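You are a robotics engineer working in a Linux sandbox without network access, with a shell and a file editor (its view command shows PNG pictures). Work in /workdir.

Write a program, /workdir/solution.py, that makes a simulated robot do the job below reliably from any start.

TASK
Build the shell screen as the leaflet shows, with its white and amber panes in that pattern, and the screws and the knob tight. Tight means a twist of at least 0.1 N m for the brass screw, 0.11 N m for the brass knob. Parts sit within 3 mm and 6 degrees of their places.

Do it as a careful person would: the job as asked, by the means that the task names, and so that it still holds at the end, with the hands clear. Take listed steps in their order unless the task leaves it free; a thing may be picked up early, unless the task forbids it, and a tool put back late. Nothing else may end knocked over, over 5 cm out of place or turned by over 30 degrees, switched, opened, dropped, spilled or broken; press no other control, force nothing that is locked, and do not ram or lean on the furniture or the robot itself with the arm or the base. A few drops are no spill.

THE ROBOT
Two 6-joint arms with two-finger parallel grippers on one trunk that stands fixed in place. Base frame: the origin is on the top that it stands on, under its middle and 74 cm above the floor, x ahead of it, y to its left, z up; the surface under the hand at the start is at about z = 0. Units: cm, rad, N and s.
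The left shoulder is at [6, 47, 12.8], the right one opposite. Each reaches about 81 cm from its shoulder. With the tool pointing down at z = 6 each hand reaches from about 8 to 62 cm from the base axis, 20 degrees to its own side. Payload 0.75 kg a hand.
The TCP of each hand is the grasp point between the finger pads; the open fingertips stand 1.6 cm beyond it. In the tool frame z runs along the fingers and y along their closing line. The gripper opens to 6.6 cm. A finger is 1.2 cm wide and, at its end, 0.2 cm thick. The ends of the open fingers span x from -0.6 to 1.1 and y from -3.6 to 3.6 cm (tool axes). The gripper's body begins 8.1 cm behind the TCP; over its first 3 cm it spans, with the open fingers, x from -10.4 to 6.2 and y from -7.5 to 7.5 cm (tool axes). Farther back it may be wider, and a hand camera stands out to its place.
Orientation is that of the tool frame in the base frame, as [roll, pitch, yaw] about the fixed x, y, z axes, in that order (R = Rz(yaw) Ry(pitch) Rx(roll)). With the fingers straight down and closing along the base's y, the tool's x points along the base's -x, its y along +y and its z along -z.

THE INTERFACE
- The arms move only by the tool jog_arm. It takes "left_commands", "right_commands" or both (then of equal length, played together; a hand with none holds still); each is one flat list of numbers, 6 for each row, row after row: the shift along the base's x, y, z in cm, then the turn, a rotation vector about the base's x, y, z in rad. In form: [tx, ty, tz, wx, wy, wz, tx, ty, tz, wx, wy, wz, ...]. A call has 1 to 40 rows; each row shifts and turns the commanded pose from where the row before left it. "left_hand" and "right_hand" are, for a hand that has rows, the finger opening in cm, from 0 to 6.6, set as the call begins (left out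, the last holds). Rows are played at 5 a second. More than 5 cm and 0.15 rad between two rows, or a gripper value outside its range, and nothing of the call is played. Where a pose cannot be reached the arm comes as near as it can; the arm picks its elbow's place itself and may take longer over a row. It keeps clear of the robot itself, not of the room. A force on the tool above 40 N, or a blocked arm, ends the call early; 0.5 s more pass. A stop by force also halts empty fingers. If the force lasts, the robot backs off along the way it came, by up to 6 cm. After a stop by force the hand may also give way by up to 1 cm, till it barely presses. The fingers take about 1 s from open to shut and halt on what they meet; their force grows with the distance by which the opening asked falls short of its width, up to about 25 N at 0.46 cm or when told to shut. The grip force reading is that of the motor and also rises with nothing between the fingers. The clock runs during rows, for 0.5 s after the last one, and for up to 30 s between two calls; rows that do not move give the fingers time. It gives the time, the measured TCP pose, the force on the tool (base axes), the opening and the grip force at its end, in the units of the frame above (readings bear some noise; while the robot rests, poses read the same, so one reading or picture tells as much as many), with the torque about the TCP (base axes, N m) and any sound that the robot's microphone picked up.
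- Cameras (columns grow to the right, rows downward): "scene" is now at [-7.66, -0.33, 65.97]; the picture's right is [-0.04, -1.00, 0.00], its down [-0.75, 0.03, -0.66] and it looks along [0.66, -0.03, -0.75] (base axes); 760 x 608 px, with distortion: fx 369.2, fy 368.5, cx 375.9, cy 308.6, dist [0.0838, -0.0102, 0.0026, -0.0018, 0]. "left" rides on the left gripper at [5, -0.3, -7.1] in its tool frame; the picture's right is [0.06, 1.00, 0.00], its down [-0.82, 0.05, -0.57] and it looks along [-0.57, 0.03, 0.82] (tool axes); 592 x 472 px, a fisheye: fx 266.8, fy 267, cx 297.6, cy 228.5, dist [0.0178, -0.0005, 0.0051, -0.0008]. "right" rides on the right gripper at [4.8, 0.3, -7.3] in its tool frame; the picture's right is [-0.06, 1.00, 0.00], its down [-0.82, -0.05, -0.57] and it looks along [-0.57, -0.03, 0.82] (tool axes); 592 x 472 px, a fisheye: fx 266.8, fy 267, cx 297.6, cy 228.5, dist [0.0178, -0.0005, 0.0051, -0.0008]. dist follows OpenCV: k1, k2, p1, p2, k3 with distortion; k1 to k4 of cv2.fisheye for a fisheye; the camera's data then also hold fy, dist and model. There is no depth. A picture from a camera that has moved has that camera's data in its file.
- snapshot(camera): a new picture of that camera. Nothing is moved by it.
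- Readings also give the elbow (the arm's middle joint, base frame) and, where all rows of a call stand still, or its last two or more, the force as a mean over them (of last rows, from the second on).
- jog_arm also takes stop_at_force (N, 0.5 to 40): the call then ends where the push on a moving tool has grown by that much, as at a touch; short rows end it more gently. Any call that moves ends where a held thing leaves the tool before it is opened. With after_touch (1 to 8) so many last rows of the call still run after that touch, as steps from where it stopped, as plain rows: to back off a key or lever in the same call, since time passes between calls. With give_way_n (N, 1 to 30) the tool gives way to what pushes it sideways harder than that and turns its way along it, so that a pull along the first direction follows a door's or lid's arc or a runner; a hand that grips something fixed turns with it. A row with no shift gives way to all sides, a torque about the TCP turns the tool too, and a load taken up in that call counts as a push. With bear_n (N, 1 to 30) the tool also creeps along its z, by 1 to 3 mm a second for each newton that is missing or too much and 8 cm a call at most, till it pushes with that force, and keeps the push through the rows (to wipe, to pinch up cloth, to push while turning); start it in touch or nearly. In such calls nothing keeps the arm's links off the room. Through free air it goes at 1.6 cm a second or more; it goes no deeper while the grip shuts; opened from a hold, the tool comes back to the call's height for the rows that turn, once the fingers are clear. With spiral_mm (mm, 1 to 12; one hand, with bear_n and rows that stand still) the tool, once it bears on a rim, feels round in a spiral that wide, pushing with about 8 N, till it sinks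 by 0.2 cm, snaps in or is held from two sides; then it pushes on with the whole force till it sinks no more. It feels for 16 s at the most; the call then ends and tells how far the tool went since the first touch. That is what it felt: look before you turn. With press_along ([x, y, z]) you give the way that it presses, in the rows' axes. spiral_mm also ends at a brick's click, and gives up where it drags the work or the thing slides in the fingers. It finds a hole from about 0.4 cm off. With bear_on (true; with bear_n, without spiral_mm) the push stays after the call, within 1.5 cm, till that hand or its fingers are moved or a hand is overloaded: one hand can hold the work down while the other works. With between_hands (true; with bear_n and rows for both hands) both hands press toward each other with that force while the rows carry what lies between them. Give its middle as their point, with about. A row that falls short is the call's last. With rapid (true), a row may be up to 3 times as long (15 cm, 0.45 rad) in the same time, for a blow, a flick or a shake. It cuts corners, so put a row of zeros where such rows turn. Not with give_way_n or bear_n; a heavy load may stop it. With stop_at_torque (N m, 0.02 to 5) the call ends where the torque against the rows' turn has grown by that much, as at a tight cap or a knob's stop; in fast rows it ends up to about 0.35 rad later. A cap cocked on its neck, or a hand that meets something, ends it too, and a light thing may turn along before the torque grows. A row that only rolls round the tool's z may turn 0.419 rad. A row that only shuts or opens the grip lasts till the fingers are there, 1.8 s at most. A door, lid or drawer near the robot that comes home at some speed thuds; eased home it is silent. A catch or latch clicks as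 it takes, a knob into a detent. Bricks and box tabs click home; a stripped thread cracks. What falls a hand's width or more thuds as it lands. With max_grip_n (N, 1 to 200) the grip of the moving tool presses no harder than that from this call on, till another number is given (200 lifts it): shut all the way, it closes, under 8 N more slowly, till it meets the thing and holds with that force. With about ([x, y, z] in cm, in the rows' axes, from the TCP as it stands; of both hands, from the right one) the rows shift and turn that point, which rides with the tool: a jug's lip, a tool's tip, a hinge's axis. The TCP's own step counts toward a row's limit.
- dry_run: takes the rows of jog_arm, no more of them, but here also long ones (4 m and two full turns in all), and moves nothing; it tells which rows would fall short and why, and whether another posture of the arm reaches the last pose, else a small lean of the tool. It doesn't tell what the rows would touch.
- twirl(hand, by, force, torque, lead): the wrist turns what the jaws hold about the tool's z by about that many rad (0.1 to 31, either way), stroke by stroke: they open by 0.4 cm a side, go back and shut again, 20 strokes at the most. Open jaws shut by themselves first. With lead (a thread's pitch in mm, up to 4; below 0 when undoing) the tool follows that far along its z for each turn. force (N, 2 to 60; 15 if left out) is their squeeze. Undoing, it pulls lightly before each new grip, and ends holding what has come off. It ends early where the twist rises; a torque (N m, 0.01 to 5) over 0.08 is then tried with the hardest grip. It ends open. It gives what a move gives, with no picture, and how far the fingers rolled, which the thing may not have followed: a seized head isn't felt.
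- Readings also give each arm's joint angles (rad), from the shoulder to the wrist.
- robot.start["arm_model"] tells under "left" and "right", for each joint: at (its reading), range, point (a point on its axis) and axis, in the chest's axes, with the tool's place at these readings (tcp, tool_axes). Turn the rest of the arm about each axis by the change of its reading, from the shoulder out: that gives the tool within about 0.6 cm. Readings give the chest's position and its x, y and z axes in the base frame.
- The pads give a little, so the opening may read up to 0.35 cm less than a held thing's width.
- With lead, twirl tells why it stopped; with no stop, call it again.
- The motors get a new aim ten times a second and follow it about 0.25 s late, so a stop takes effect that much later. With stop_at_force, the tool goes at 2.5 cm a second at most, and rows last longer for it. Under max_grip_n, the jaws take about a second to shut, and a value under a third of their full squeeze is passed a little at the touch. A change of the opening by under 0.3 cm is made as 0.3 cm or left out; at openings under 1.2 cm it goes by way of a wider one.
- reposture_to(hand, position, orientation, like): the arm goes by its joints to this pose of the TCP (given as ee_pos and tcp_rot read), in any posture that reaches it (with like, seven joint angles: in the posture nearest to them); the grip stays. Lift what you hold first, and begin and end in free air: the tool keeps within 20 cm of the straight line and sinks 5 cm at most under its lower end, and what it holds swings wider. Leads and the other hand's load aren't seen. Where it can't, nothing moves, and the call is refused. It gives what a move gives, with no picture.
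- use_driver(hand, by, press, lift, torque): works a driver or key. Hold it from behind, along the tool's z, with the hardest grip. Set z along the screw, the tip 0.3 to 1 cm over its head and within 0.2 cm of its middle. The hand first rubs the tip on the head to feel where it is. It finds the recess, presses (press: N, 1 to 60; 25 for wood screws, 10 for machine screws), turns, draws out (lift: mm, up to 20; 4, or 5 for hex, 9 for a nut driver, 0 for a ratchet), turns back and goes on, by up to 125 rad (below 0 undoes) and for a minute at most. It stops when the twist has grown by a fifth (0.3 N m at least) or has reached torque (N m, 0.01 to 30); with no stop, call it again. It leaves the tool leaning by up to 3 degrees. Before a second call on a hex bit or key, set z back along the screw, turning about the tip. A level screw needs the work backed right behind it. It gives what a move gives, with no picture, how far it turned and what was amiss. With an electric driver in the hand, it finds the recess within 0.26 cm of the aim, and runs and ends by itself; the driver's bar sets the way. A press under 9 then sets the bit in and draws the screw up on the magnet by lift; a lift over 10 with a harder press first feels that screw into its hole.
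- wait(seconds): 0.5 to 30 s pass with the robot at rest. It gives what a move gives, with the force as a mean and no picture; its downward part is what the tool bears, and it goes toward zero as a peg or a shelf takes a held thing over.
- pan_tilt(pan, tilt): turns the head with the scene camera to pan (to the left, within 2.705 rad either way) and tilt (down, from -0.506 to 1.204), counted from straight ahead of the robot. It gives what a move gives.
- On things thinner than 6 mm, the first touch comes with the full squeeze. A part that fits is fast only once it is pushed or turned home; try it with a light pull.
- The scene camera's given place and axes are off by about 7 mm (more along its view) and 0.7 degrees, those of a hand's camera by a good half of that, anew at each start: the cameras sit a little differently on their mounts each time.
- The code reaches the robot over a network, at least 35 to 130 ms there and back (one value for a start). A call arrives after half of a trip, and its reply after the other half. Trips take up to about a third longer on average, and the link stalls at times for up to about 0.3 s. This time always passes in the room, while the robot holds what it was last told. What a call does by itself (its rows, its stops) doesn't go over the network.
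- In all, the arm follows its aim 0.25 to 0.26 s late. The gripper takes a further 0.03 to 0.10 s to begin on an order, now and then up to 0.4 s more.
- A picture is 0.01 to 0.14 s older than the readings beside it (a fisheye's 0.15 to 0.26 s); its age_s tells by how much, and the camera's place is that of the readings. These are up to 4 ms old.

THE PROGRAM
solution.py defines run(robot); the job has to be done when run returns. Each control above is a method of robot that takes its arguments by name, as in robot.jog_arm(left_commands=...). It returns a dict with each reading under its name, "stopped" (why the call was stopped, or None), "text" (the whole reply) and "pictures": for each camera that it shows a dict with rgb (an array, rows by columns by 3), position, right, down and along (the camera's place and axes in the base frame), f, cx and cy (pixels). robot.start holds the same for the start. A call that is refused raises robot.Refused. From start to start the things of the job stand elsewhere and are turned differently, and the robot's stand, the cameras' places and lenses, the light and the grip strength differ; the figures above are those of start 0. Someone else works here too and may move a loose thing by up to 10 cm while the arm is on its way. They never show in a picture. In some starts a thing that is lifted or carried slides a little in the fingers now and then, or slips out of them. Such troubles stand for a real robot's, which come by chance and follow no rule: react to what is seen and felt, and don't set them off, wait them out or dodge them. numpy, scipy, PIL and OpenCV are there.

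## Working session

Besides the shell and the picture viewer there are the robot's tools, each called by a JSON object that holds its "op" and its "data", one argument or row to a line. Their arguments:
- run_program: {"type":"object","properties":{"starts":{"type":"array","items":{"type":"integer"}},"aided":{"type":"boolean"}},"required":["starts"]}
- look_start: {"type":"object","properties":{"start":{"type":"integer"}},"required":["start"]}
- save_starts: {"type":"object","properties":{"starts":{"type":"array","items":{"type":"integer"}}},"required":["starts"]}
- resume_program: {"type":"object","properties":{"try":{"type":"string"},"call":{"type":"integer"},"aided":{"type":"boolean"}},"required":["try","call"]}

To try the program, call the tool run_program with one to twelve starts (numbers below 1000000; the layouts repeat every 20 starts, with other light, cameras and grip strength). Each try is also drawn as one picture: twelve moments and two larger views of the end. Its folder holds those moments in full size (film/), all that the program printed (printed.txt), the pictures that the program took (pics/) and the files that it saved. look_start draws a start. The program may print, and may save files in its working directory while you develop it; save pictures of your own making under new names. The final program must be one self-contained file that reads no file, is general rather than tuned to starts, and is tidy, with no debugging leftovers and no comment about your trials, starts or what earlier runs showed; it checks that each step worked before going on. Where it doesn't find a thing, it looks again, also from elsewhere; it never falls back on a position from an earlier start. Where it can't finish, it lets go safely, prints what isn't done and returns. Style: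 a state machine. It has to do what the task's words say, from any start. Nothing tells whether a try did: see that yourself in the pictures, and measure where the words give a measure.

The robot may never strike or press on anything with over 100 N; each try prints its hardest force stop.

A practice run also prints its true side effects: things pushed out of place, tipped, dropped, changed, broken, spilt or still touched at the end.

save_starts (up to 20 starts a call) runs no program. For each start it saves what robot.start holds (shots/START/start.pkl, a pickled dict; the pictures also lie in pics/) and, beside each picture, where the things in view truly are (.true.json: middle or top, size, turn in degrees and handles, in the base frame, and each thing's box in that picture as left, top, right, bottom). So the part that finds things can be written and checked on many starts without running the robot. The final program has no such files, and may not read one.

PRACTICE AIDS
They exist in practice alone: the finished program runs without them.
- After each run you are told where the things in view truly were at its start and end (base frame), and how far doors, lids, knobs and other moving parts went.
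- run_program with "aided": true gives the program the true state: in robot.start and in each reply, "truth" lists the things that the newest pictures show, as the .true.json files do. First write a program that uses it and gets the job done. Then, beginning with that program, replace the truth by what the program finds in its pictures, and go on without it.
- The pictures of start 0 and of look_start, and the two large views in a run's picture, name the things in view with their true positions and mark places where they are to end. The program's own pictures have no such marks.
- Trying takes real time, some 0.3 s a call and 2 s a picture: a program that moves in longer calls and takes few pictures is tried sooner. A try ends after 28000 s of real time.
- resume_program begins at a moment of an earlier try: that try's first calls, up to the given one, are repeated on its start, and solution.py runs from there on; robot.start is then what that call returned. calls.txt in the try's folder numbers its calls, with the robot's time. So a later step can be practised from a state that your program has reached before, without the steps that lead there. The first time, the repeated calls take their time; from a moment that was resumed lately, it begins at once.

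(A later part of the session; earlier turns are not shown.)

```bash
cd /workdir; cut -c1-260 runs/006_start3/printed.txt | head -95; grep -n "fit\|True\|fingers" runs/006_start0/printed.txt | cut -c1-220 | head -30
```

```text
True (33.22,-2.60,-0.00|0.0,0.0,-88.5)
   #1 left -> (10.00,22.00,6.00|0.0,22.9,0.0) err [-0.19 0.32 0.12|0.2 -0.5 0.4] F [0.0, -1.5, 4.3] w 6.61 
fingers 6.6 0.9472654081405477 (5.46,-0.19,-8.17|-35.5,0.4,86.7) [0.01 0.01 0.02|0.2 0.2 0.2]
fingers 2 0.9520952887040504 (5.46,-0.17,-8.18|-35.5,0.3,86.7) [0.01 0.00 0.02|0.1 0.2 0.1]
   #6 left -> (12.00,22.00,24.00|0.0,-0.0,0.0) err [0.05 -0.13 0.56|-0.6 -0.4 -0.1] F [0.9, -1.4, -4.4] w 6.58 
reach True
   #7 left -> (18.05,7.09,22.00|-0.0,-25.8,-32.6) err [-0.02 -0.09 -0.88|1.6 0.5 -0.9] F [-0.9, 7.6, -3.0] w 6.58 
   #8 fit FRAME score 0.86 at (30.85,-2.82,-1.25|-4.0,-1.4,-87.6) moved [0.15 -2.37 -1.25|-3.9 -1.4 0.9] sd [0.04 0.05 0.06|0.2 0.2 0.1]
True (33.19,-2.34,-0.00|0.0,-0.0,-88.6) [  3.9    5.53 -10.   -67.66  18.35 -12.42] (5.46,-0.17,-8.18|-35.5,0.3,86.7)
reach True
   #9 left -> (28.41,6.16,24.00|0.0,-5.7,-61.2) err [0.10 -0.08 -0.52|0.3 1.5 0.5] F [-6.6, 10.8, -7.9] w 6.58 
   #10 fit FRAME score 0.81 at (33.11,-2.21,0.08|-0.3,-0.0,-88.8) moved [-0.14 -0.07 0.08|-0.3 -0.0 -0.2] sd [0.03 0.02 0.04|0.1 0.1 0.1]
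True (33.03,-2.11,-0.00|-0.0,-0.0,-88.3) [ 10.46  -2.56   5.45 -71.97  10.59   0.22] (5.48,-0.19,-8.17|-35.6,0.4,86.6)
reach True
   #11 left -> (33.19,13.40,28.00|0.0,-17.2,-89.9) err [0.17 -0.17 -0.03|0.2 1.3 -0.1] F [8.0, -9.6, 5.9] w 6.58 
   #12 fit FRAME score 0.89 at (33.08,-2.20,0.08|0.1,-0.2,-88.3) moved [0.09 0.05 0.08|0.1 -0.2 0.0] sd [0.03 0.01 0.04|0.1 0.1 0.1]
True (32.98,-2.08,0.00|-0.0,0.0,-88.2) [ 12.    -3.71   7.61 -74.42  11.42   3.22] (5.48,-0.18,-8.17|-35.6,0.3,86.7)
   #13 left -> (20.38,5.87,21.00|0.0,-0.0,3.7) err [-0.01 0.09 -0.03|1.9 -0.4 0.3] F [5.3, -12.5, 4.6] w 6.58 
   #14 left -> (20.38,5.87,21.00|0.0,-0.0,3.7) err [-0.11 -0.01 -0.10|0.6 -0.5 -0.3] F [3.7, -11.7, 4.7] w 6.58 
   #15 left -> (20.38,5.87,21.00|0.0,-0.0,3.7) err [-0.07 0.02 -0.09|0.6 -0.4 -0.1] F [2.3, -9.5, 2.7] w 6.58 
friction [ 3.17 22.61 15.7   4.22 11.63  1.93]
   #16 left -> (20.31,5.46,21.00|-0.0,-0.0,2.1) err [0.01 -0.02 0.23|-0.4 -0.5 0.2] F [3.1, -11.0, 4.8] w 6.58 
friction [ 3.4  22.25 15.67  4.49 11.29  2.72]
   #17 left -> (23.91,6.95,21.00|0.0,-0.0,-4.0) err [-0.01 -0.08 -0.20|0.2 0.3 0.0] F [5.5, -12.6, 4.2] w 6.58 
friction [ 3.36 22.58 15.75  4.33 11.31  2.72]
   #18 left -> (16.20,5.38,21.00|0.0,-0.0,0.2) err [-0.14 0.20 0.08|-0.1 -0.6 -0.0] F [3.0, -7.6, 0.4] w 6.58 
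   #19 left -> (16.20,5.38,21.00|0.0,-0.0,0.2) err [-0.06 0.06 -0.07|0.7 -0.0 0.0] F [-3.4, 9.6, -4.3] w 6.58 
   #20 left -> (16.20,5.38,21.00|0.0,-0.0,0.2) err [-0.07 0.04 -0.12|0.0 -0.2 0.1] F [3.2, -13.1, 4.0] w 6.58 
friction [ 2.62 20.19 12.66  1.91  7.61  2.33]
   #21 fit FRAME score 0.89 at (32.98,-1.98,-0.03|-0.0,0.1,-88.2) moved [-0.10 -0.00 -0.03|-0.0 0.1 0.0] sd [0.02 0.03 0.03|0.1 0.1 0.1]
True (33.01,-2.05,0.00|-0.0,0.0,-88.3) [ 11.38  -3.99   7.75 -74.75  10.27   1.59]
   #22 left -> (13.02,5.78,21.00|0.0,-0.0,-7.1) err [0.14 -0.07 0.35|-0.3 -0.0 0.1] F [2.5, -10.9, 4.0] w 6.58 
   #23 left -> (13.02,5.78,21.00|0.0,-0.0,-7.1) err [0.09 -0.02 0.21|-0.2 -0.1 -0.0] F [2.7, -10.7, 3.7] w 6.58 
   #24 left -> (13.02,5.78,21.00|0.0,-0.0,-7.1) err [0.04 -0.00 0.14|-0.2 -0.1 -0.0] F [2.2, -11.3, 4.1] w 6.58 
friction [ 3.36 20.2  14.04  1.92  8.39  2.16]
   #25 fit FRAME score 0.90 at (33.06,-2.03,-0.00|0.0,0.1,-88.3) moved [-0.02 0.05 -0.00|0.0 0.0 0.0] sd [0.02 0.03 0.03|0.1 0.1 0.1]
True (33.01,-2.07,0.00|-0.0,0.0,-88.3) [ 12.14  -3.82   7.32 -74.28  10.07   2.19]
0 15 left hand would fall short: row 18, 19 (row 18: the arm would meet the robot's body; short by 0.5 cm and 0.0 rad; no clear posture reaches the last pose from here; it does with the tool turned by [-0.192, 0.192, 0.0] rad about the base axes)
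0 22 every row is in reach
-1.5 15 left hand would fall short: row 17, 18, 19 (row 17: the arm would meet the robot's body; short by 0.6 cm and 0.0 rad; no clear posture reaches the last pose from here)
-1.5 22 left hand would fall short: row 19 (row 19: the arm would meet the robot's body; short by 0.4 cm and 0.0 rad; no clear posture reaches the last pose from here; it does with the tool turned by [-0.017, 0.262, 0.0] rad about the base axes)
-2.5 15 every row is in reach
-2.5 22 every row is in reach
   #32 left -> (24.00,30.00,26.00|-0.0,-0.0,-0.0) err [-0.35 0.18 0.53|-0.7 0.5 -0.2] F [4.2, -5.6, 3.3] w 6.58 
   #33 right -> (10.00,-22.00,6.00|0.0,22.9,0.0) err [-0.17 -0.43 0.05|-0.3 -0.3 -0.1] F [0.4, 1.7, 5.0] w 6.61 
fingers 6.6 0.992003322281736 (4.58,0.48,-7.66|-35.1,-0.1,93.0) [0.01 0.01 0.02|0.2 0.2 0.1]
fingers 2 0.9888159673898778 (4.58,0.47,-7.67|-35.0,-0.0,93.0) [0.01 0.00 0.01|0.1 0.1 0.1]
   #38 right -> (12.00,-22.00,24.00|0.0,-0.0,0.0) err [-0.05 0.05 0.15|0.0 -0.5 -0.1] F [0.0, 0.1, -6.4] w 6.61 
reach True
   #39 right -> (17.48,-11.16,22.00|0.0,-25.8,30.3) err [-0.01 0.20 -0.38|-0.4 0.5 0.7] F [0.6, -5.6, 0.0] w 6.61 
   #40 fit FRAME score 0.91 at (30.97,-4.00,-1.63|-4.3,-1.9,-87.4) moved [1.87 -2.09 -1.63|-4.3 -2.0 0.8] sd [0.02 0.04 0.04|0.2 0.1 0.1]
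True (33.38,-1.90,0.00|-0.0,0.0,-87.8) [ 21.06  24.64  -9.31 -84.73 -45.11  58.69] (4.58,0.47,-7.67|-35.1,-0.1,93.0)
reach True
   #41 right -> (27.86,-10.64,24.00|0.0,-5.7,59.0) err [-0.06 0.24 -0.52|-0.4 1.5 -0.4] F [-7.2, -10.1, -7.7] w 6.61 
   #42 fit FRAME score 0.89 at (34.01,-1.90,-0.10|0.5,0.8,-88.0) moved [0.03 0.63 -0.10|0.6 0.8 -0.2] sd [0.01 0.01 0.03|0.1 0.1 0.1]
True (32.90,-2.32,0.01|-0.0,-0.0,-88.3) [ 40.48  19.43 -12.67 -87.64 -19.71  84.91] (4.58,0.46,-7.67|-35.0,0.0,93.0)
reach True
   #43 right -> (32.35,-18.05,28.00|0.0,-17.2,87.6) err [0.18 0.14 0.08|-0.1 1.0 0.1] F [8.5, 8.3, 5.4] w 6.61 
   #44 fit FRAME score 0.90 at (33.09,-2.31,0.02|0.0,0.1,-88.4) moved [-0.00 0.19 0.01|0.0 0.1 -0.0] sd [0.02 0.01 0.03|0.1 0.1 0.1]
True (32.89,-2.40,0.01|-0.1,-0.0,-88.3) [ 41.43  16.18  -9.43 -87.78 -18.13  84.85] (4.57,0.45,-7.67|-35.0,0.1,92.9)
   #45 right -> (20.38,-6.13,21.00|0.0,-0.0,3.7) err [-0.03 -0.20 -0.40|-1.5 -0.2 0.4] F [4.5, 14.3, 4.2] w 6.61 
   #46 right -> (20.38,-6.13,21.00|0.0,-0.0,3.7) err [-0.09 -0.08 -0.31|-1.0 0.0 0.2] F [2.1, 8.1, 0.0] w 6.61 
   #47 right -> (20.38,-6.13,21.00|0.0,-0.0,3.7) err [-0.01 0.06 -0.08|-0.2 -0.3 0.0] F [5.2, 14.0, 4.4] w 6.61 
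friction [ 2.25 21.98 11.24  2.84  6.28  2.53]
   #48 right -> (20.31,-6.54,21.00|-0.0,-0.0,2.1) err [-0.09 0.04 0.08|-0.2 -0.0 -0.2] F [4.8, 13.5, 4.1] w 6.61 
   #49 right -> (20.31,-6.54,21.00|-0.0,-0.0,2.1) err [-0.09 0.03 0.08|-0.2 -0.0 -0.2] F [3.2, 9.3, 0.9] w 6.61 
   #50 right -> (20.31,-6.54,21.00|-0.0,-0.0,2.1) err [-0.08 0.04 0.10|-0.1 -0.1 -0.2] F [3.9, 9.7, 2.7] w 6.61 
friction [ 3.   22.35 12.47  3.09  7.67  3.75]
   #51 right -> (23.91,-5.05,21.00|0.0,-0.0,-4.0) err [-0.04 0.02 0.33|0.1 -0.3 -0.1] F [4.4, 11.0, 6.1] w 6.61 
   #52 right -> (23.91,-5.05,21.00|0.0,-0.0,-4.0) err [0.07 0.09 -0.76|-0.7 0.1 -0.1] F [-0.1, 0.6, 3.6] w 6.61 
   #53 right -> (23.91,-5.05,21.00|0.0,-0.0,-4.0) err [0.05 0.14 -0.07|-0.3 0.2 -0.2] F [-0.2, -1.3, -5.9] w 6.61 
   #54 right -> (23.91,-5.05,21.00|0.0,-0.0,-4.0) err [0.04 0.08 -0.17|-0.1 0.1 -0.1] F [7.2, 16.0, 4.7] w 6.61 
   #55 right -> (23.91,-5.05,21.00|0.0,-0.0,-4.0) err [0.02 0.07 -0.17|-0.1 0.1 -0.1] F [6.0, 14.4, 4.4] w 6.61 
friction [ 3.21 20.58  8.79  3.37  5.39  3.4 ]
   #56 right -> (16.20,-6.62,21.00|0.0,-0.0,0.2) err [-0.21 0.08 0.08|-0.1 -0.3 0.3] F [4.9, 13.4, 4.9] w 6.61 
   #57 right -> (16.20,-6.62,21.00|0.0,-0.0,0.2) err [-0.03 0.03 0.05|-0.0 -0.3 0.1] F [2.8, 13.9, 4.6] w 6.61 
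friction [ 1.96 20.68  9.3   3.66  5.81  3.2 ]
   #58 fit FRAME score 0.89 at (32.61,-2.44,-0.16|-0.5,-0.0,-88.3) moved [0.03 -0.28 -0.16|-0.4 0.0 -0.0] sd [0.02 0.02 0.03|0.1 0.1 0.1]
True (32.88,-2.48,0.01|-0.1,-0.0,-88.3) [ 40.83  15.3   -9.54 -92.81 -17.11  84.3 ]
   #59 right -> (13.02,-6.22,21.00|0.0,-0.0,-7.1) err [0.12 -0.03 0.18|-0.1 -0.5 -0.1] F [3.8, 13.1, 3.5] w 6.61 
   #60 right -> (13.02,-6.22,21.00|0.0,-0.0,-7.1) err [0.08 0.01 0.13|0.0 -0.4 -0.1] F [1.9, 13.9, 6.2] w 6.61 
   #61 right -> (13.02,-6.22,21.00|0.0,-0.0,-7.1) err [0.08 0.01 0.13|0.0 -0.4 -0.1] F [2.7, 12.1, 4.0] w 6.61 
   #62 right -> (13.02,-6.22,21.00|0.0,-0.0,-7.1) err [0.07 0.00 0.13|0.0 -0.4 -0.1] F [2.6, 11.7, 3.3] w 6.61 
   #63 right -> (13.02,-6.22,21.00|0.0,-0.0,-7.1) err [0.07 0.01 0.06|0.2 -0.4 -0.1] F [3.3, 13.3, 4.7] w 6.61 
   #64 right -> (13.02,-6.22,21.00|0.0,-0.0,-7.1) err [-0.11 -0.17 -0.16|-0.4 -0.1 -0.0] F [0.4, 1.4, 2.8] w 6.61 
friction [ 2.49 21.03 10.21  5.56  6.34  3.49]
   #65 fit FRAME score 0.88 at (32.85,-2.46,0.01|-0.1,0.1,-88.3) moved [-0.02 -0.02 0.01|-0.0 0.1 -0.0] sd [0.02 0.02 0.03|0.1 0.1 0.1]
True (32.90,-2.48,0.01|-0.1,-0.0,-88.3) [ 40.13  16.42 -10.77 -93.08 -15.9   82.88]
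   #66 right -> (24.00,-30.00,26.00|-0.0,-0.0,-0.0) err [-0.23 -0.09 0.63|0.9 0.4 -0.3] F [5.4, 4.9, 3.4] w 6.61 
True (32.90,-2.48,0.01|-0.1,-0.0,-88.3) [  2.11   2.75   4.11   1.37   2.56   2.86  16.36  12.57  16.52   1.23   1.43   1.13   2.15   2.88   4.05   1.29   2.48   2.8   12.78  11.09  13.68   1.12   1.25   0.94 245.99 223.48 121.53   3.02
   3.51   2.19  70.87  77.12  19.42   0.83   0.86   1.69]
calls 67 real 76
1:True (35.17,2.34,-0.00|-0.0,-0.0,-3.9)
3:fingers 6.6 0.9892662213520801 (4.18,0.09,-7.40|-34.9,0.4,86.2) [0.01 0.01 0.02|0.2 0.2 0.1]
4:fingers 2 0.9585871540327021 (4.18,0.09,-7.41|-34.9,0.4,86.2) [0.00 0.00 0.01|0.1 0.1 0.1]
6:reach True
8:   #8 fit FRAME score 0.91 at (33.19,3.75,-1.12|-0.5,3.4,-1.5) moved [-2.07 1.27 -1.12|-0.6 3.4 2.4] sd [0.02 0.01 0.03|0.1 0.1 0.1]
9:True (35.02,2.68,-0.00|-0.0,-0.0,-3.8) [  3.94  12.09  -5.6  -55.75 -20.63 -23.84] (4.18,0.09,-7.41|-34.9,0.4,86.2)
10:reach True
12:   #10 fit FRAME score 0.91 at (35.28,2.96,-0.08|-0.1,-0.1,-3.6) moved [0.24 0.30 -0.08|-0.1 -0.1 0.2] sd [0.01 0.01 0.02|0.1 0.1 0.1]
13:True (34.69,3.12,0.00|0.0,0.0,-3.3) [ 13.71   3.02   2.56 -54.81 -13.44  -9.17] (4.20,0.08,-7.40|-35.1,0.4,86.2)
14:reach True
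16:   #12 fit FRAME score 0.90 at (34.67,3.11,-0.02|0.0,0.1,-3.2) moved [-0.02 -0.01 -0.02|-0.0 0.1 0.1] sd [0.02 0.02 0.03|0.1 0.1 0.1]
17:True (34.70,3.10,0.00|0.0,0.0,-3.3) [ 13.24   3.73   1.08 -54.6  -13.24 -11.27] (4.19,0.08,-7.40|-35.0,0.4,86.2)
35:   #26 fit FRAME score 0.87 at (34.73,3.11,0.01|-0.0,0.0,-3.4) moved [0.03 0.01 0.01|-0.0 -0.0 -0.1] sd [0.02 0.01 0.03|0.1 0.1 0.0]
36:True (34.74,3.12,0.00|-0.0,0.0,-3.3) [ 12.98   3.83   1.13 -54.51 -13.44 -10.57]
41:   #30 fit FRAME score 0.90 at (34.77,3.13,0.01|-0.0,0.1,-3.3) moved [0.02 0.01 0.01|-0.0 0.0 -0.0] sd [0.02 0.01 0.03|0.1 0.1 0.0]
42:True (34.76,3.12,0.00|-0.0,0.1,-3.3) [ 13.32   4.51   0.54 -54.51 -13.34  -9.98]
51:fingers 6.6 0.9913565421358068 (4.85,0.72,-6.97|-35.5,0.1,93.7) [0.01 0.01 0.02|0.2 0.2 0.1]
52:fingers 2 0.9931660153447314 (4.85,0.71,-6.99|-35.5,0.2,93.7) [0.01 0.00 0.01|0.1 0.1 0.1]
54:reach True
56:   #45 fit FRAME score 0.90 at (35.35,2.86,0.42|-0.5,-2.3,-3.4) moved [0.61 -0.23 0.42|-0.5 -2.3 -0.1] sd [0.03 0.02 0.03|0.1 0.1 0.1]
57:True (34.55,2.99,0.00|-0.0,0.0,-3.5) [-20.1   -4.83  -5.05  47.43  -1.98 -23.72] (4.85,0.70,-6.99|-35.4,0.2,93.7)
58:reach True
60:   #47 fit FRAME score 0.93 at (34.67,3.11,0.20|0.4,-0.2,-3.4) moved [0.12 0.13 0.20|0.4 -0.2 0.1] sd [0.01 0.01 0.02|0.1 0.1 0.1]
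61:True (34.52,3.00,0.00|-0.0,0.0,-3.6) [-16.15   0.75  -9.98  43.58   4.66 -14.81] (4.85,0.68,-6.99|-35.4,0.3,93.6)
62:reach True
64:   #49 fit FRAME score 0.91 at (34.60,3.05,0.09|0.2,-0.1,-3.6) moved [0.07 0.06 0.08|0.2 -0.1 0.0] sd [0.02 0.02 0.03|0.1 0.1 0.1]
65:True (34.47,2.94,0.00|-0.0,0.0,-3.7) [-13.97  -1.09  -6.8   41.4    5.48 -10.16] (4.85,0.67,-6.99|-35.4,0.4,93.5)
85:   #65 fit FRAME score 0.86 at (34.44,2.92,-0.02|-0.0,0.1,-3.7) moved [-0.02 -0.02 -0.03|-0.0 0.1 -0.0] sd [0.02 0.02 0.03|0.1 0.1 0.1]
86:True (34.47,2.93,0.00|-0.0,0.0,-3.7) [-13.77  -0.96  -7.19  40.73   5.63 -10.19]
89:   #67 fit FRAME score 0.85 at (34.46,2.93,-0.01|-0.0,0.0,-3.7) moved [-0.01 -0.00 -0.01|-0.0 0.0 -0.0] sd [0.03 0.02 0.03|0.1 0.1 0.1]
```

```bash
cd /workdir; wc -l src/*; cat src/a_base.py
```

```text
  217 src/a_base.py
  257 src/b_vision.py
  256 src/c_arm.py
   54 src/dev.py
   25 src/t_search.py
   38 src/x1.py
  847 total
"""Builds the shell screen: posts, lower panes, cross bars, upper panes, rail, screws, knob.

The head camera finds each thing roughly. The hand cameras then fit its edges to a model, both
where it lies and in the fingers. Sightings of the frame keep the arms calibrated. A state machine
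(class Job) takes the parts through the leaflet's order and checks each step.

Units are cm and rad. A pose is a 4 x 4 matrix, in the base frame unless said otherwise.
"""
import itertools
from collections import namedtuple
from dataclasses import dataclass, field

import cv2
import numpy as np
from scipy.linalg import block_diag
from scipy.spatial import ConvexHull
from scipy.spatial.transform import Rotation


class Trouble(Exception):
    """A step did not work out."""


# ---------------------------------------------------------------------------------------------
# Rigid motions
# ---------------------------------------------------------------------------------------------

def twist(six):
    """The pose for a shift and a rotation vector."""
    matrix = np.eye(4)
    matrix[:3, 3] = six[:3]
    matrix[:3, :3] = Rotation.from_rotvec(six[3:]).as_matrix()
    return matrix


def untwist(matrix):
    return np.r_[matrix[:3, 3], Rotation.from_matrix(matrix[:3, :3]).as_rotvec()]


def pose(x=0.0, y=0.0, z=0.0, yaw=0.0):
    return twist([x, y, z, 0, 0, yaw])


def inverse(matrix):
    return np.linalg.inv(matrix)


def carry(matrix, points):
    return np.asarray(points) @ matrix[:3, :3].T + matrix[:3, 3]


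def adjoint(matrix):
    """Maps a small twist in a pose's own axes to the same motion in its parent's axes."""
    turn = matrix[:3, :3]
    return np.block([[turn, np.cross(matrix[:3, 3], turn.T).T], [np.zeros((3, 3)), turn]])


def gap(goal, start):
    """The shift and the turn, in base axes, that lead from one pose to another."""
    turn = Rotation.from_matrix(goal[:3, :3] @ start[:3, :3].T)
    return np.r_[goal[:3, 3] - start[:3, 3], turn.as_rotvec()]


def heading(matrix):
    return np.arctan2(matrix[1, 0], matrix[0, 0])


def wrap(angle):
    return (angle + np.pi) % (2 * np.pi) - np.pi


def direction(angle):
    return np.array([np.cos(angle), np.sin(angle)])


def spread(*sigmas):
    return np.diag(np.square(sigmas))


def raised(matrix, height):
    return pose(z=height) @ matrix


HALF_TURN = pose(yaw=np.pi)
DOWNWARD = twist([0, 0, 0, 0, np.pi, 0])


def hand(x=0.0, y=0.0, z=0.0, yaw=0.0, tilt=0.0):
    """A tool pose with the fingers down. The camera looks towards yaw; tilt swings them that way."""
    return pose(x, y, z, yaw) @ twist([0, 0, 0, 0, -tilt, 0]) @ DOWNWARD


# ---------------------------------------------------------------------------------------------
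# Models of the things, as convex pieces. The origin is under the middle, x runs lengthwise.
# ---------------------------------------------------------------------------------------------

NOTHING, WOOD, HOLE, BRASS, WHITE, AMBER, PINE, FINGER = range(8)

TRAY_FLOOR = 0.4
BASE_TOP = 2.91
POST_TOP = 16.8
POST_LENGTH = 15.7
TENON = 1.81
BAY = 6.74
END_POST = 10.4
SCREW_HOLE = 10.58
PANE_SIZE = 6.0
BAR_HEIGHT = 1.55
RAIL_HEIGHT = 1.68
STUD_TOP = 2.85
SHANK = 1.56


def box(x0, x1, y0, y1, z0, z1, material=WOOD):
    return np.array(list(itertools.product((x0, x1), (y0, y1), (z0, z1))), float), material


def slab(half_x, half_y, z0, z1, material=WOOD):
    return box(-half_x, half_x, -half_y, half_y, z0, z1, material)


def rod(x, profile, material):
    """An upright round piece; the profile lists radius and height."""
    angles = np.arange(20) * np.pi / 10
    return np.array([(x + r * np.cos(a), r * np.sin(a), z) for r, z in profile for a in angles]), material


def cheeks(x0, x1, z0, z1):
    """The two walls of a groove with its flared mouth."""
    outline = ((0.8, z0), (0.16, z0), (0.16, z1 - 1.0), (0.54, z1), (0.8, z1))
    return [(np.array([(x, side * y, z) for x in (x0, x1) for y, z in outline]), WOOD) for side in (1, -1)]


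def moved(pieces, matrix):
    return [(carry(matrix, corners), material) for corners, material in pieces]


def both_ends(pieces):
    return pieces + moved(pieces, HALF_TURN)


def pane(material):
    outline = ((2.8, 0.0), (3.0, 0.2), (3.0, 5.8), (2.8, 6.0))
    return [(np.array([(s * x, y, z) for s in (1, -1) for y in (-0.125, 0.125) for x, z in outline]), material)]


FRAME = [slab(12.14, 4.4, 0.79, BASE_TOP), slab(12.5, 5.0, 0.22, 0.79)] + both_ends(
    [box(9.82, 11.41, -0.8, 0.8, BASE_TOP, POST_TOP), *cheeks(9.36, 9.82, BASE_TOP, POST_TOP),
     box(2.89, 3.85, -0.82, 0.82, BASE_TOP - 0.01, BASE_TOP + 0.002, HOLE),
     rod(SCREW_HOLE, [(0.315, POST_TOP - 0.01), (0.315, POST_TOP + 0.002)], HOLE)])
POST = [slab(0.3, 0.8, TENON, POST_LENGTH), slab(0.44, 0.76, 0.1, TENON)] + both_ends(
    cheeks(0.3, 0.74, TENON, POST_LENGTH))
BAR = [slab(2.5, 0.575, 0, BAR_HEIGHT)] + both_ends([box(2.5, 2.98, -0.125, 0.125, 0, BAR_HEIGHT)])
RAIL = [slab(12.05, 1.256, 0, RAIL_HEIGHT), rod(0, [(0.28, RAIL_HEIGHT), (0.28, STUD_TOP)], BRASS)] + both_ends(
    [rod(SCREW_HOLE, [(0.34, RAIL_HEIGHT - 0.01), (0.34, RAIL_HEIGHT + 0.002)], HOLE)])
SCREW = [rod(0, [(0.3, 0), (0.3, SHANK)], BRASS), rod(0, [(0.54, SHANK), (0.54, 1.93), (0.4, 2.03)], BRASS)]
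KNOB = [rod(0, [(1.28, 0), (1.28, 1.5), (0.3, 2.6)], BRASS)]
HOLDER = [slab(1.81, 2.01, 0, 1.93, PINE)]
RACK = [slab(3.925, 11.6, 0, 1.53, PINE)]
BLOCK = [slab(3.31, 1.42, 0, 0.88, PINE)]

# One finger in the tool frame, y counted from its pad: its outline as the hand camera sees it,
# and hulls of all that it hides.
FINGER_OUTLINE = np.array([(1.66, 1.84, -2.47), (1.19, 0.79, -0.07), (0.89, 0.02, 1.53),
                           (-0.11, -0.01, 1.45), (-2.1, 0.55, -3.95)])
FINGER_HULLS = [np.r_[FINGER_OUTLINE, [(-2.35, 0.65, -5.0), (1.9, 2.4, -4.5)]],
                np.array([(1.85 + 0.85 * np.cos(a), y, -5.05 + 0.85 * np.sin(a))
                          for a in np.arange(12) * np.pi / 6 for y in (0.75, 3.1)]
                         + list(itertools.product((-1.9, 2.2), (0.77, 3.1), (-5.7, -7.5))))]
FINGERTIP = 1.55


class Shape:
    """Convex pieces with points strewn along their edges. Cover hides edges but offers none."""

    SPACING = 0.08

    def __init__(self, pieces, cover=()):
        self.pieces = pieces
        self.solids = []
        for corners, material in [*pieces, *cover]:
            planes = ConvexHull(corners).equations
            self.solids.append((planes[np.unique(planes.round(5), axis=0, return_index=True)[1]], material))
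        strewn = [edge for corners, _ in pieces for edge in self._edges(corners)]
        self.points, self.tangents, self.faces = map(np.concatenate, zip(*strewn))

    def _edges(self, corners):
        hull = ConvexHull(corners)
        normals = hull.equations[:, :3]
        for i, neighbours in enumerate(hull.neighbors):
            for j in neighbours[neighbours > i]:
                a, b = corners[np.intersect1d(hull.simplices[i], hull.simplices[j])]
                length = np.linalg.norm(b - a)
                if normals[i] @ normals[j] < 0.9999 and length > 0.05:
                    count = max(1, round(length / self.SPACING))
                    yield (a + np.outer((np.arange(count) + 0.5) / count, b - a),
                           np.tile((b - a) / length, (count, 1)), np.tile(normals[[i, j]], (count, 1, 1)))


def cast(origin, rays, bodies):
    """What each ray meets first among bodies (shape, pose): distance, material and normal."""
    count = len(rays)
    distance, materials, normals = np.full(count, 1e3), np.full(count, NOTHING), np.zeros((count, 3))
    for shape, place in bodies:
        start, ways = carry(inverse(place), origin), rays @ place[:3, :3]
        for planes, material in shape.solids:
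            slope = ways @ planes[:, :3].T
            slope[np.abs(slope) < 1e-9] = 1e-9
            crossing = -(planes[:, :3] @ start + planes[:, 3]) / slope
            entries = np.where(slope < 0, crossing, -np.inf)
            entry = entries.max(1)
            hit = (entry > 0) & (entry < np.where(slope > 0, crossing, np.inf).min(1)) & (entry < distance - 1e-6)
            distance[hit], materials[hit] = entry[hit], material
            normals[hit] = planes[entries[hit].argmax(1), :3] @ place[:3, :3].T
    return distance, materials, normals
```

```bash
cd /workdir; cat src/b_vision.py
```

```text
# ---------------------------------------------------------------------------------------------
# Vision
# ---------------------------------------------------------------------------------------------

TABLE_COLOUR = np.array([150, 183, 153], np.float32)

Outline = namedtuple("Outline", "points tangents normals materials upness free")
Fit = namedtuple("Fit", "pose covariance score")
Footprint = namedtuple("Footprint", "length width height material")


def above(value, threshold, softness):
    return 0.5 + 0.5 * np.tanh((value - threshold) / (2 * softness))


def likeness(rgb, material):
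    """How much colours look like a material, from 0 to 1."""
    r, g, b = np.moveaxis(rgb, -1, 0)
    red, yellow = (r - g) / (r + g + 16), (g - b) / (g + b + 16)
    if material == WOOD:
        return above(red, 0.19, 0.035)
    if material == PINE:
        return above(red, 0.015, 0.012) * above(0.19, red, 0.02) * above(yellow, 0.12, 0.03) * above(g, 55, 10)
    if material == BRASS:
        return above(yellow, 0.27, 0.04) * above(0.26, red, 0.03)
    if material == AMBER:
        return above(yellow, 0.33, 0.04) * above(0.32, red, 0.03)
    if material == WHITE:
        return above(0.16, yellow, 0.025) * above(red, -0.04, 0.015) * above(g, 85, 12)
    if material == FINGER:
        return above(75, rgb.max(-1), 10) * above(0.25, np.abs(red), 0.04)
    return np.ones_like(r)


def sample(image, pixels):
    """An image's values at fractional pixels."""
    flat = pixels.reshape(-1, 2).astype(np.float32)
    rows = np.r_[flat, np.zeros((-len(flat) % 1024, 2), np.float32)].reshape(-1, 1024, 2)
    values = cv2.remap(image, rows, None, cv2.INTER_LINEAR, borderMode=cv2.BORDER_REPLICATE)
    return values.reshape((-1,) + image.shape[2:])[:len(flat)].reshape(pixels.shape[:-1] + image.shape[2:])


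def camera_pose(picture):
    matrix = pose(*picture["position"])
    matrix[:3, :3] = Rotation.from_matrix(np.c_[picture["right"], picture["down"], picture["along"]]).as_matrix()
    return matrix


class View:
    """A picture, balanced on the table's colour, with its lens and its camera's pose."""

    IMAGE_CIRCLE = 292

    def __init__(self, picture, camera):
        self.camera = camera
        self.fisheye = picture["model"] == "fisheye"
        self.focal = np.array([picture["f"], picture["fy"]])
        self.centre = np.array([picture["cx"], picture["cy"]])
        self.distortion = np.array(picture["dist"], float)
        self.rgb = picture["rgb"].astype(np.float32)
        r, g, b = np.moveaxis(self.rgb, -1, 0)
        table = (g > 1.06 * r) & (g < 1.7 * r) & (g > b) & (g > 70)
        if table.mean() > 0.005:
            self.rgb *= TABLE_COLOUR / np.median(self.rgb[table], 0)
        self.hidden = np.pad(np.zeros(np.subtract(r.shape, 12), np.uint8), 6, constant_values=1)
        if self.fisheye:
            rows, columns = np.indices(r.shape)
            self.hidden[np.hypot(columns - self.centre[0], rows - self.centre[1]) > self.IMAGE_CIRCLE] = 1

    def _bend(self, x, y):
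        """The lens's distortion of ideal image coordinates."""
        k, r2 = self.distortion, x * x + y * y
        if self.fisheye:
            scale = 1 + r2 * (k[0] + r2 * (k[1] + r2 * (k[2] + r2 * k[3])))
            return np.stack([x * scale, y * scale], -1)
        scale = 1 + r2 * (k[0] + r2 * (k[1] + r2 * k[4]))
        return np.stack([x * scale + 2 * k[2] * x * y + k[3] * (r2 + 2 * x * x),
                         y * scale + 2 * k[3] * x * y + k[2] * (r2 + 2 * y * y)], -1)

    def project(self, points):
        x, y, z = np.moveaxis(carry(inverse(self.camera), points), -1, 0)
        radius = np.hypot(x, y) + 1e-9
        scale = (np.minimum(np.arctan2(radius, z), 1.6) / radius if self.fisheye
                 else 1 / np.maximum(z, radius / 2))
        return self.centre + self.focal * self._bend(x * scale, y * scale)

    def rays(self, pixels):
        wanted = (pixels - self.centre) / self.focal
        ideal = wanted.copy()
        for _ in range(10):
            ideal += wanted - self._bend(ideal[..., 0], ideal[..., 1])
        radius = np.linalg.norm(ideal, axis=-1, keepdims=True) + 1e-9
        angle = radius if self.fisheye else np.arctan(radius)
        return np.concatenate([ideal / radius * np.sin(angle), np.cos(angle)], -1) @ self.camera[:3, :3].T

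    def hide(self, corners, margin=3):
        """Leaves out what lies behind a convex body."""
        shares = np.linspace(0, 1, 6)[:, None, None, None]
        pixels = self.project((corners[:, None] * shares + corners * (1 - shares)).reshape(-1, 3))
        hull = cv2.convexHull(pixels.round().astype(np.int32))
        cv2.fillConvexPoly(self.hidden, hull, 1)
        cv2.polylines(self.hidden, [hull], True, 1, 2 * margin + 1)

    def shows(self, pixels):
        return sample(self.hidden, pixels) == 0

    def across(self, place, points, tangents):
        """Where edge points appear, and the normals of their edges there."""
        pixels = self.project(carry(place, points))
        along = self.project(carry(place, points + 0.01 * tangents)) - pixels
        return pixels, along[:, ::-1] * [-1, 1] / (np.linalg.norm(along, axis=1, keepdims=True) + 1e-12)

    def sensitivity(self, place, points, normals):
        """How far edge points move across their edges for each part of a twist of the pose."""
        points_here = carry(place, points)
        pixels = self.project(points_here)
        shift = np.stack([((self.project(points_here + 1e-3 * axis) - pixels) * normals).sum(1) / 1e-3
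                          for axis in place[:3, :3].T], -1)
        return np.c_[shift, np.cross(points, shift)]


def outline(view, shape, place, others=(), spacing=2.5):
    """The edge points of a shape that a view shows, with what lies on their two sides."""
    eye = view.camera[:3, 3]
    facing = np.einsum("nij,nj->ni", shape.faces, carry(inverse(place), eye) - shape.points) > 0
    smooth = (shape.faces[:, 0] * shape.faces[:, 1]).sum(1) > 0.8
    pixels, normals = view.across(place, shape.points, shape.tangents)
    index = np.flatnonzero(facing.any(1) & ~(smooth & facing.all(1)))
    steps = np.minimum(np.linalg.norm(np.diff(pixels[index], axis=0, prepend=0), axis=1), spacing)
    index = index[(np.diff(np.cumsum(steps) // spacing, prepend=-1) > 0)]
    index = index[view.shows(pixels[index])]
    probes = pixels[index] + np.array([-0.05, 0.05, -2, 2])[:, None, None] * normals[index]
    depth, materials, faces = (np.reshape(a, (4, len(index)) + a.shape[1:])
                               for a in cast(eye, view.rays(probes.reshape(-1, 2)), [(shape, place), *others]))

    def alike(a, b):
        return (materials[a] == materials[b]) & ((materials[a] == NOTHING) | ((faces[a] * faces[b]).sum(1) > 0.8))

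    beyond = depth[:2] - np.linalg.norm(carry(place, shape.points[index]) - eye, axis=1)
    keep = (np.abs(beyond.min(0)) < 0.08) & (~alike(0, 1) | (beyond.max(0) > 1.0))
    return Outline(shape.points[index][keep], shape.tangents[index][keep], normals[index][keep],
                   materials[:2].T[keep], faces[:2, :, 2].T[keep], (alike(0, 2) & alike(1, 3))[keep])


def silhouettes(view, edges, materials):
    """For each material: its likeness map, the edge points that bound it, and their outward normals."""
    for material in materials:
        inside = edges.materials == material
        bounds = inside.sum(1) == 1
        if bounds.any():
            outward = edges.normals[bounds] * np.where(inside[bounds, :1], 1, -1)
            yield likeness(view.rgb, material), edges.points[bounds], outward


def align_colours(view, groups, guess, covariance):
    """The pose, among random ones about a guess, whose silhouettes suit the colours best."""
    random = np.random.default_rng(0)
    count = sum(len(points) for _, points, _ in groups)
    slopes = np.concatenate([view.sensitivity(guess, points, outward) for _, points, outward in groups])
    prior = np.linalg.inv(covariance)
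    tries = np.r_[np.zeros((1, 6)), random.multivariate_normal(np.zeros(6), covariance, 2000)]
    for blur in (5, 3, 2, 1.3):
        turns = Rotation.from_rotvec(tries[:, 3:]).as_matrix().transpose(0, 2, 1)
        scores = -0.004 * np.einsum("ki,ij,kj->k", tries, prior, tries)
        for image, points, outward in groups:
            soft = cv2.GaussianBlur(image, (0, 0), 0.6 * blur)
            pixels = view.project(carry(guess, points @ turns + tries[:, None, :3]))
            inside, outside = sample(soft, pixels - blur * outward), sample(soft, pixels + blur * outward)
            scores += (inside * (1 - outside)).sum(1) / count
        best = tries[np.argsort(-scores)[:24]]
        scatter = np.linalg.inv(4 * prior + slopes.T @ slopes / count / (0.45 * blur) ** 2)
        tries = np.r_[best, np.repeat(best, 30, 0) + random.multivariate_normal(np.zeros(6), scatter, 720)]
    return guess @ twist(best[0])


def measure_edges(view, edges, place, reach):
    """The picture's edge nearest to each model edge: its pixel, its normal and its quality."""
    pixels, normals = view.across(place, edges.points, edges.tangents)
    offsets = np.arange(-reach - 2, reach + 2.01, 0.5)
    line = pixels[:, None] + offsets[:, None] * normals[:, None]
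    colours = np.mean([sample(view.rgb, line + k * normals[:, None, ::-1] * [1, -1]) for k in (-1, 0, 1)], 0)
    sides, offsets = (colours[:, :-8], colours[:, 8:]), offsets[4:-4]
    contrast = np.linalg.norm(colours[:, 6:-2] - colours[:, 2:-6], axis=2)
    quality = contrast / (contrast + 20)
    for side in (0, 1):
        for material in set(edges.materials[:, side]) - {NOTHING, HOLE}:
            here = edges.materials[:, side] == material
            quality[here] *= 0.15 + 0.85 * likeness(sides[side][here], material)
            here &= edges.materials[:, 1 - side] == NOTHING
            quality[here] *= 1 - 0.7 * likeness(sides[1 - side][here], material)
    light = np.where(edges.materials == HOLE, -2, edges.upness)
    shaded = (edges.materials[:, 0] == edges.materials[:, 1]) | (edges.materials == HOLE).any(1)
    brighter = (shaded * (light[:, 1] - light[:, 0]))[:, None]
    quality *= (np.abs(brighter) < 0.5) | ((sides[1] - sides[0]).sum(2) * brighter > 0)
    peaks = quality[:, 1:-1] * (contrast[:, 1:-1] >= contrast[:, :-2]) * (contrast[:, 1:-1] > contrast[:, 2:])
    best = (peaks * np.exp(-(offsets[1:-1] / reach) ** 2)).argmax(1)
    rows = np.arange(len(best))
    left, middle, right = (contrast[rows, best + k] for k in range(3))
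    found = offsets[best + 1] + 0.25 * np.clip((left - right) / np.minimum(left - 2 * middle + right, -1e-6), -1, 1)
    return pixels + found[:, None] * normals, normals, peaks[rows, best]


def align_edges(view, edges, place, guess, covariance):
    """Refines a pose until its edges lie on the picture's. The score is the share that does."""
    prior = np.linalg.inv(covariance)
    for reach in (4, 3, 2):
        targets, normals, quality = measure_edges(view, edges, place, reach)
        for _ in range(4):
            slopes = view.sensitivity(place, edges.points, normals)
            misses = ((targets - view.project(carry(place, edges.points))) * normals).sum(1)
            weights = quality * np.where(edges.free, 1, 0.3) / (1 + (misses / (0.3 * reach)) ** 2)
            information = prior + slopes.T @ (slopes * weights[:, None])
            pull = slopes.T @ (weights * misses) - prior @ untwist(inverse(guess) @ place)
            place = place @ twist(np.linalg.solve(information, pull))
    telling = np.where(edges.materials[:, 0] != edges.materials[:, 1], 1, 0.2)
    score = np.average((np.abs(misses) < 1) * np.minimum(quality / 0.3, 1), weights=telling)
    return Fit(place, np.linalg.inv(information), score)


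def fit(view, shape, guess, covariance, others=()):
    """Fits a shape to a view. The covariance is that of a twist in the guess's own axes."""
    materials = {material for _, material in shape.pieces} - {HOLE}
    groups = list(silhouettes(view, outline(view, shape, guess, others, spacing=5), materials))
    if sum(len(points) for _, points, _ in groups) < 5:
        return Fit(guess, covariance, 0.0)
    place = align_colours(view, groups, guess, covariance)
    edges = outline(view, shape, place, others)
    if len(edges.points) < 10:
        return Fit(guess, covariance, 0.0)
    return align_edges(view, edges, place, guess, covariance)


def search(view, footprint, floor, area, count):
    """Poses in an area (x0, x1, y0, y1) where a low block may stand, the likeliest first."""
    cell = 0.25
    length, width, height, material = footprint
    x, y = np.meshgrid(np.arange(area[0], area[1], cell), np.arange(area[2], area[3], cell))
    pixels = view.project(np.stack([x, y, np.full_like(x, floor + 0.6 * height)], -1))
    plan = sample(likeness(view.rgb, material), pixels) * view.shows(pixels)
    margin = 0.3 + 0.45 * height
    radius = np.ceil((np.hypot(length, width) / 2 + margin + 1.5) / cell)
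    kx, ky = np.meshgrid(*[np.arange(-radius, radius + 1) * cell] * 2)
    yaws, scores = np.radians(np.arange(-90, 90, 4)), []
    for yaw in yaws:
        outside = np.maximum(np.abs(kx * np.cos(yaw) + ky * np.sin(yaw)) - length / 2,
                             np.abs(ky * np.cos(yaw) - kx * np.sin(yaw)) - width / 2)
        body, ring = above(0, outside, 0.1), above(outside, margin, 0.1) * above(margin + 0.8, outside, 0.1)
        scores.append(cv2.filter2D(plan, -1, body / body.sum() - 1.5 * ring / ring.sum()))
    best, turns = np.max(scores, 0), yaws[np.argmax(scores, 0)]
    found = []
    while len(found) < count and best.max() > 0.15:
        peak = np.unravel_index(best.argmax(), best.shape)
        found.append(pose(x[peak], y[peak], floor, turns[peak]))
        best[np.hypot(x - x[peak], y - y[peak]) < max(length, width) / 2 + 0.5] = 0
    return found
```

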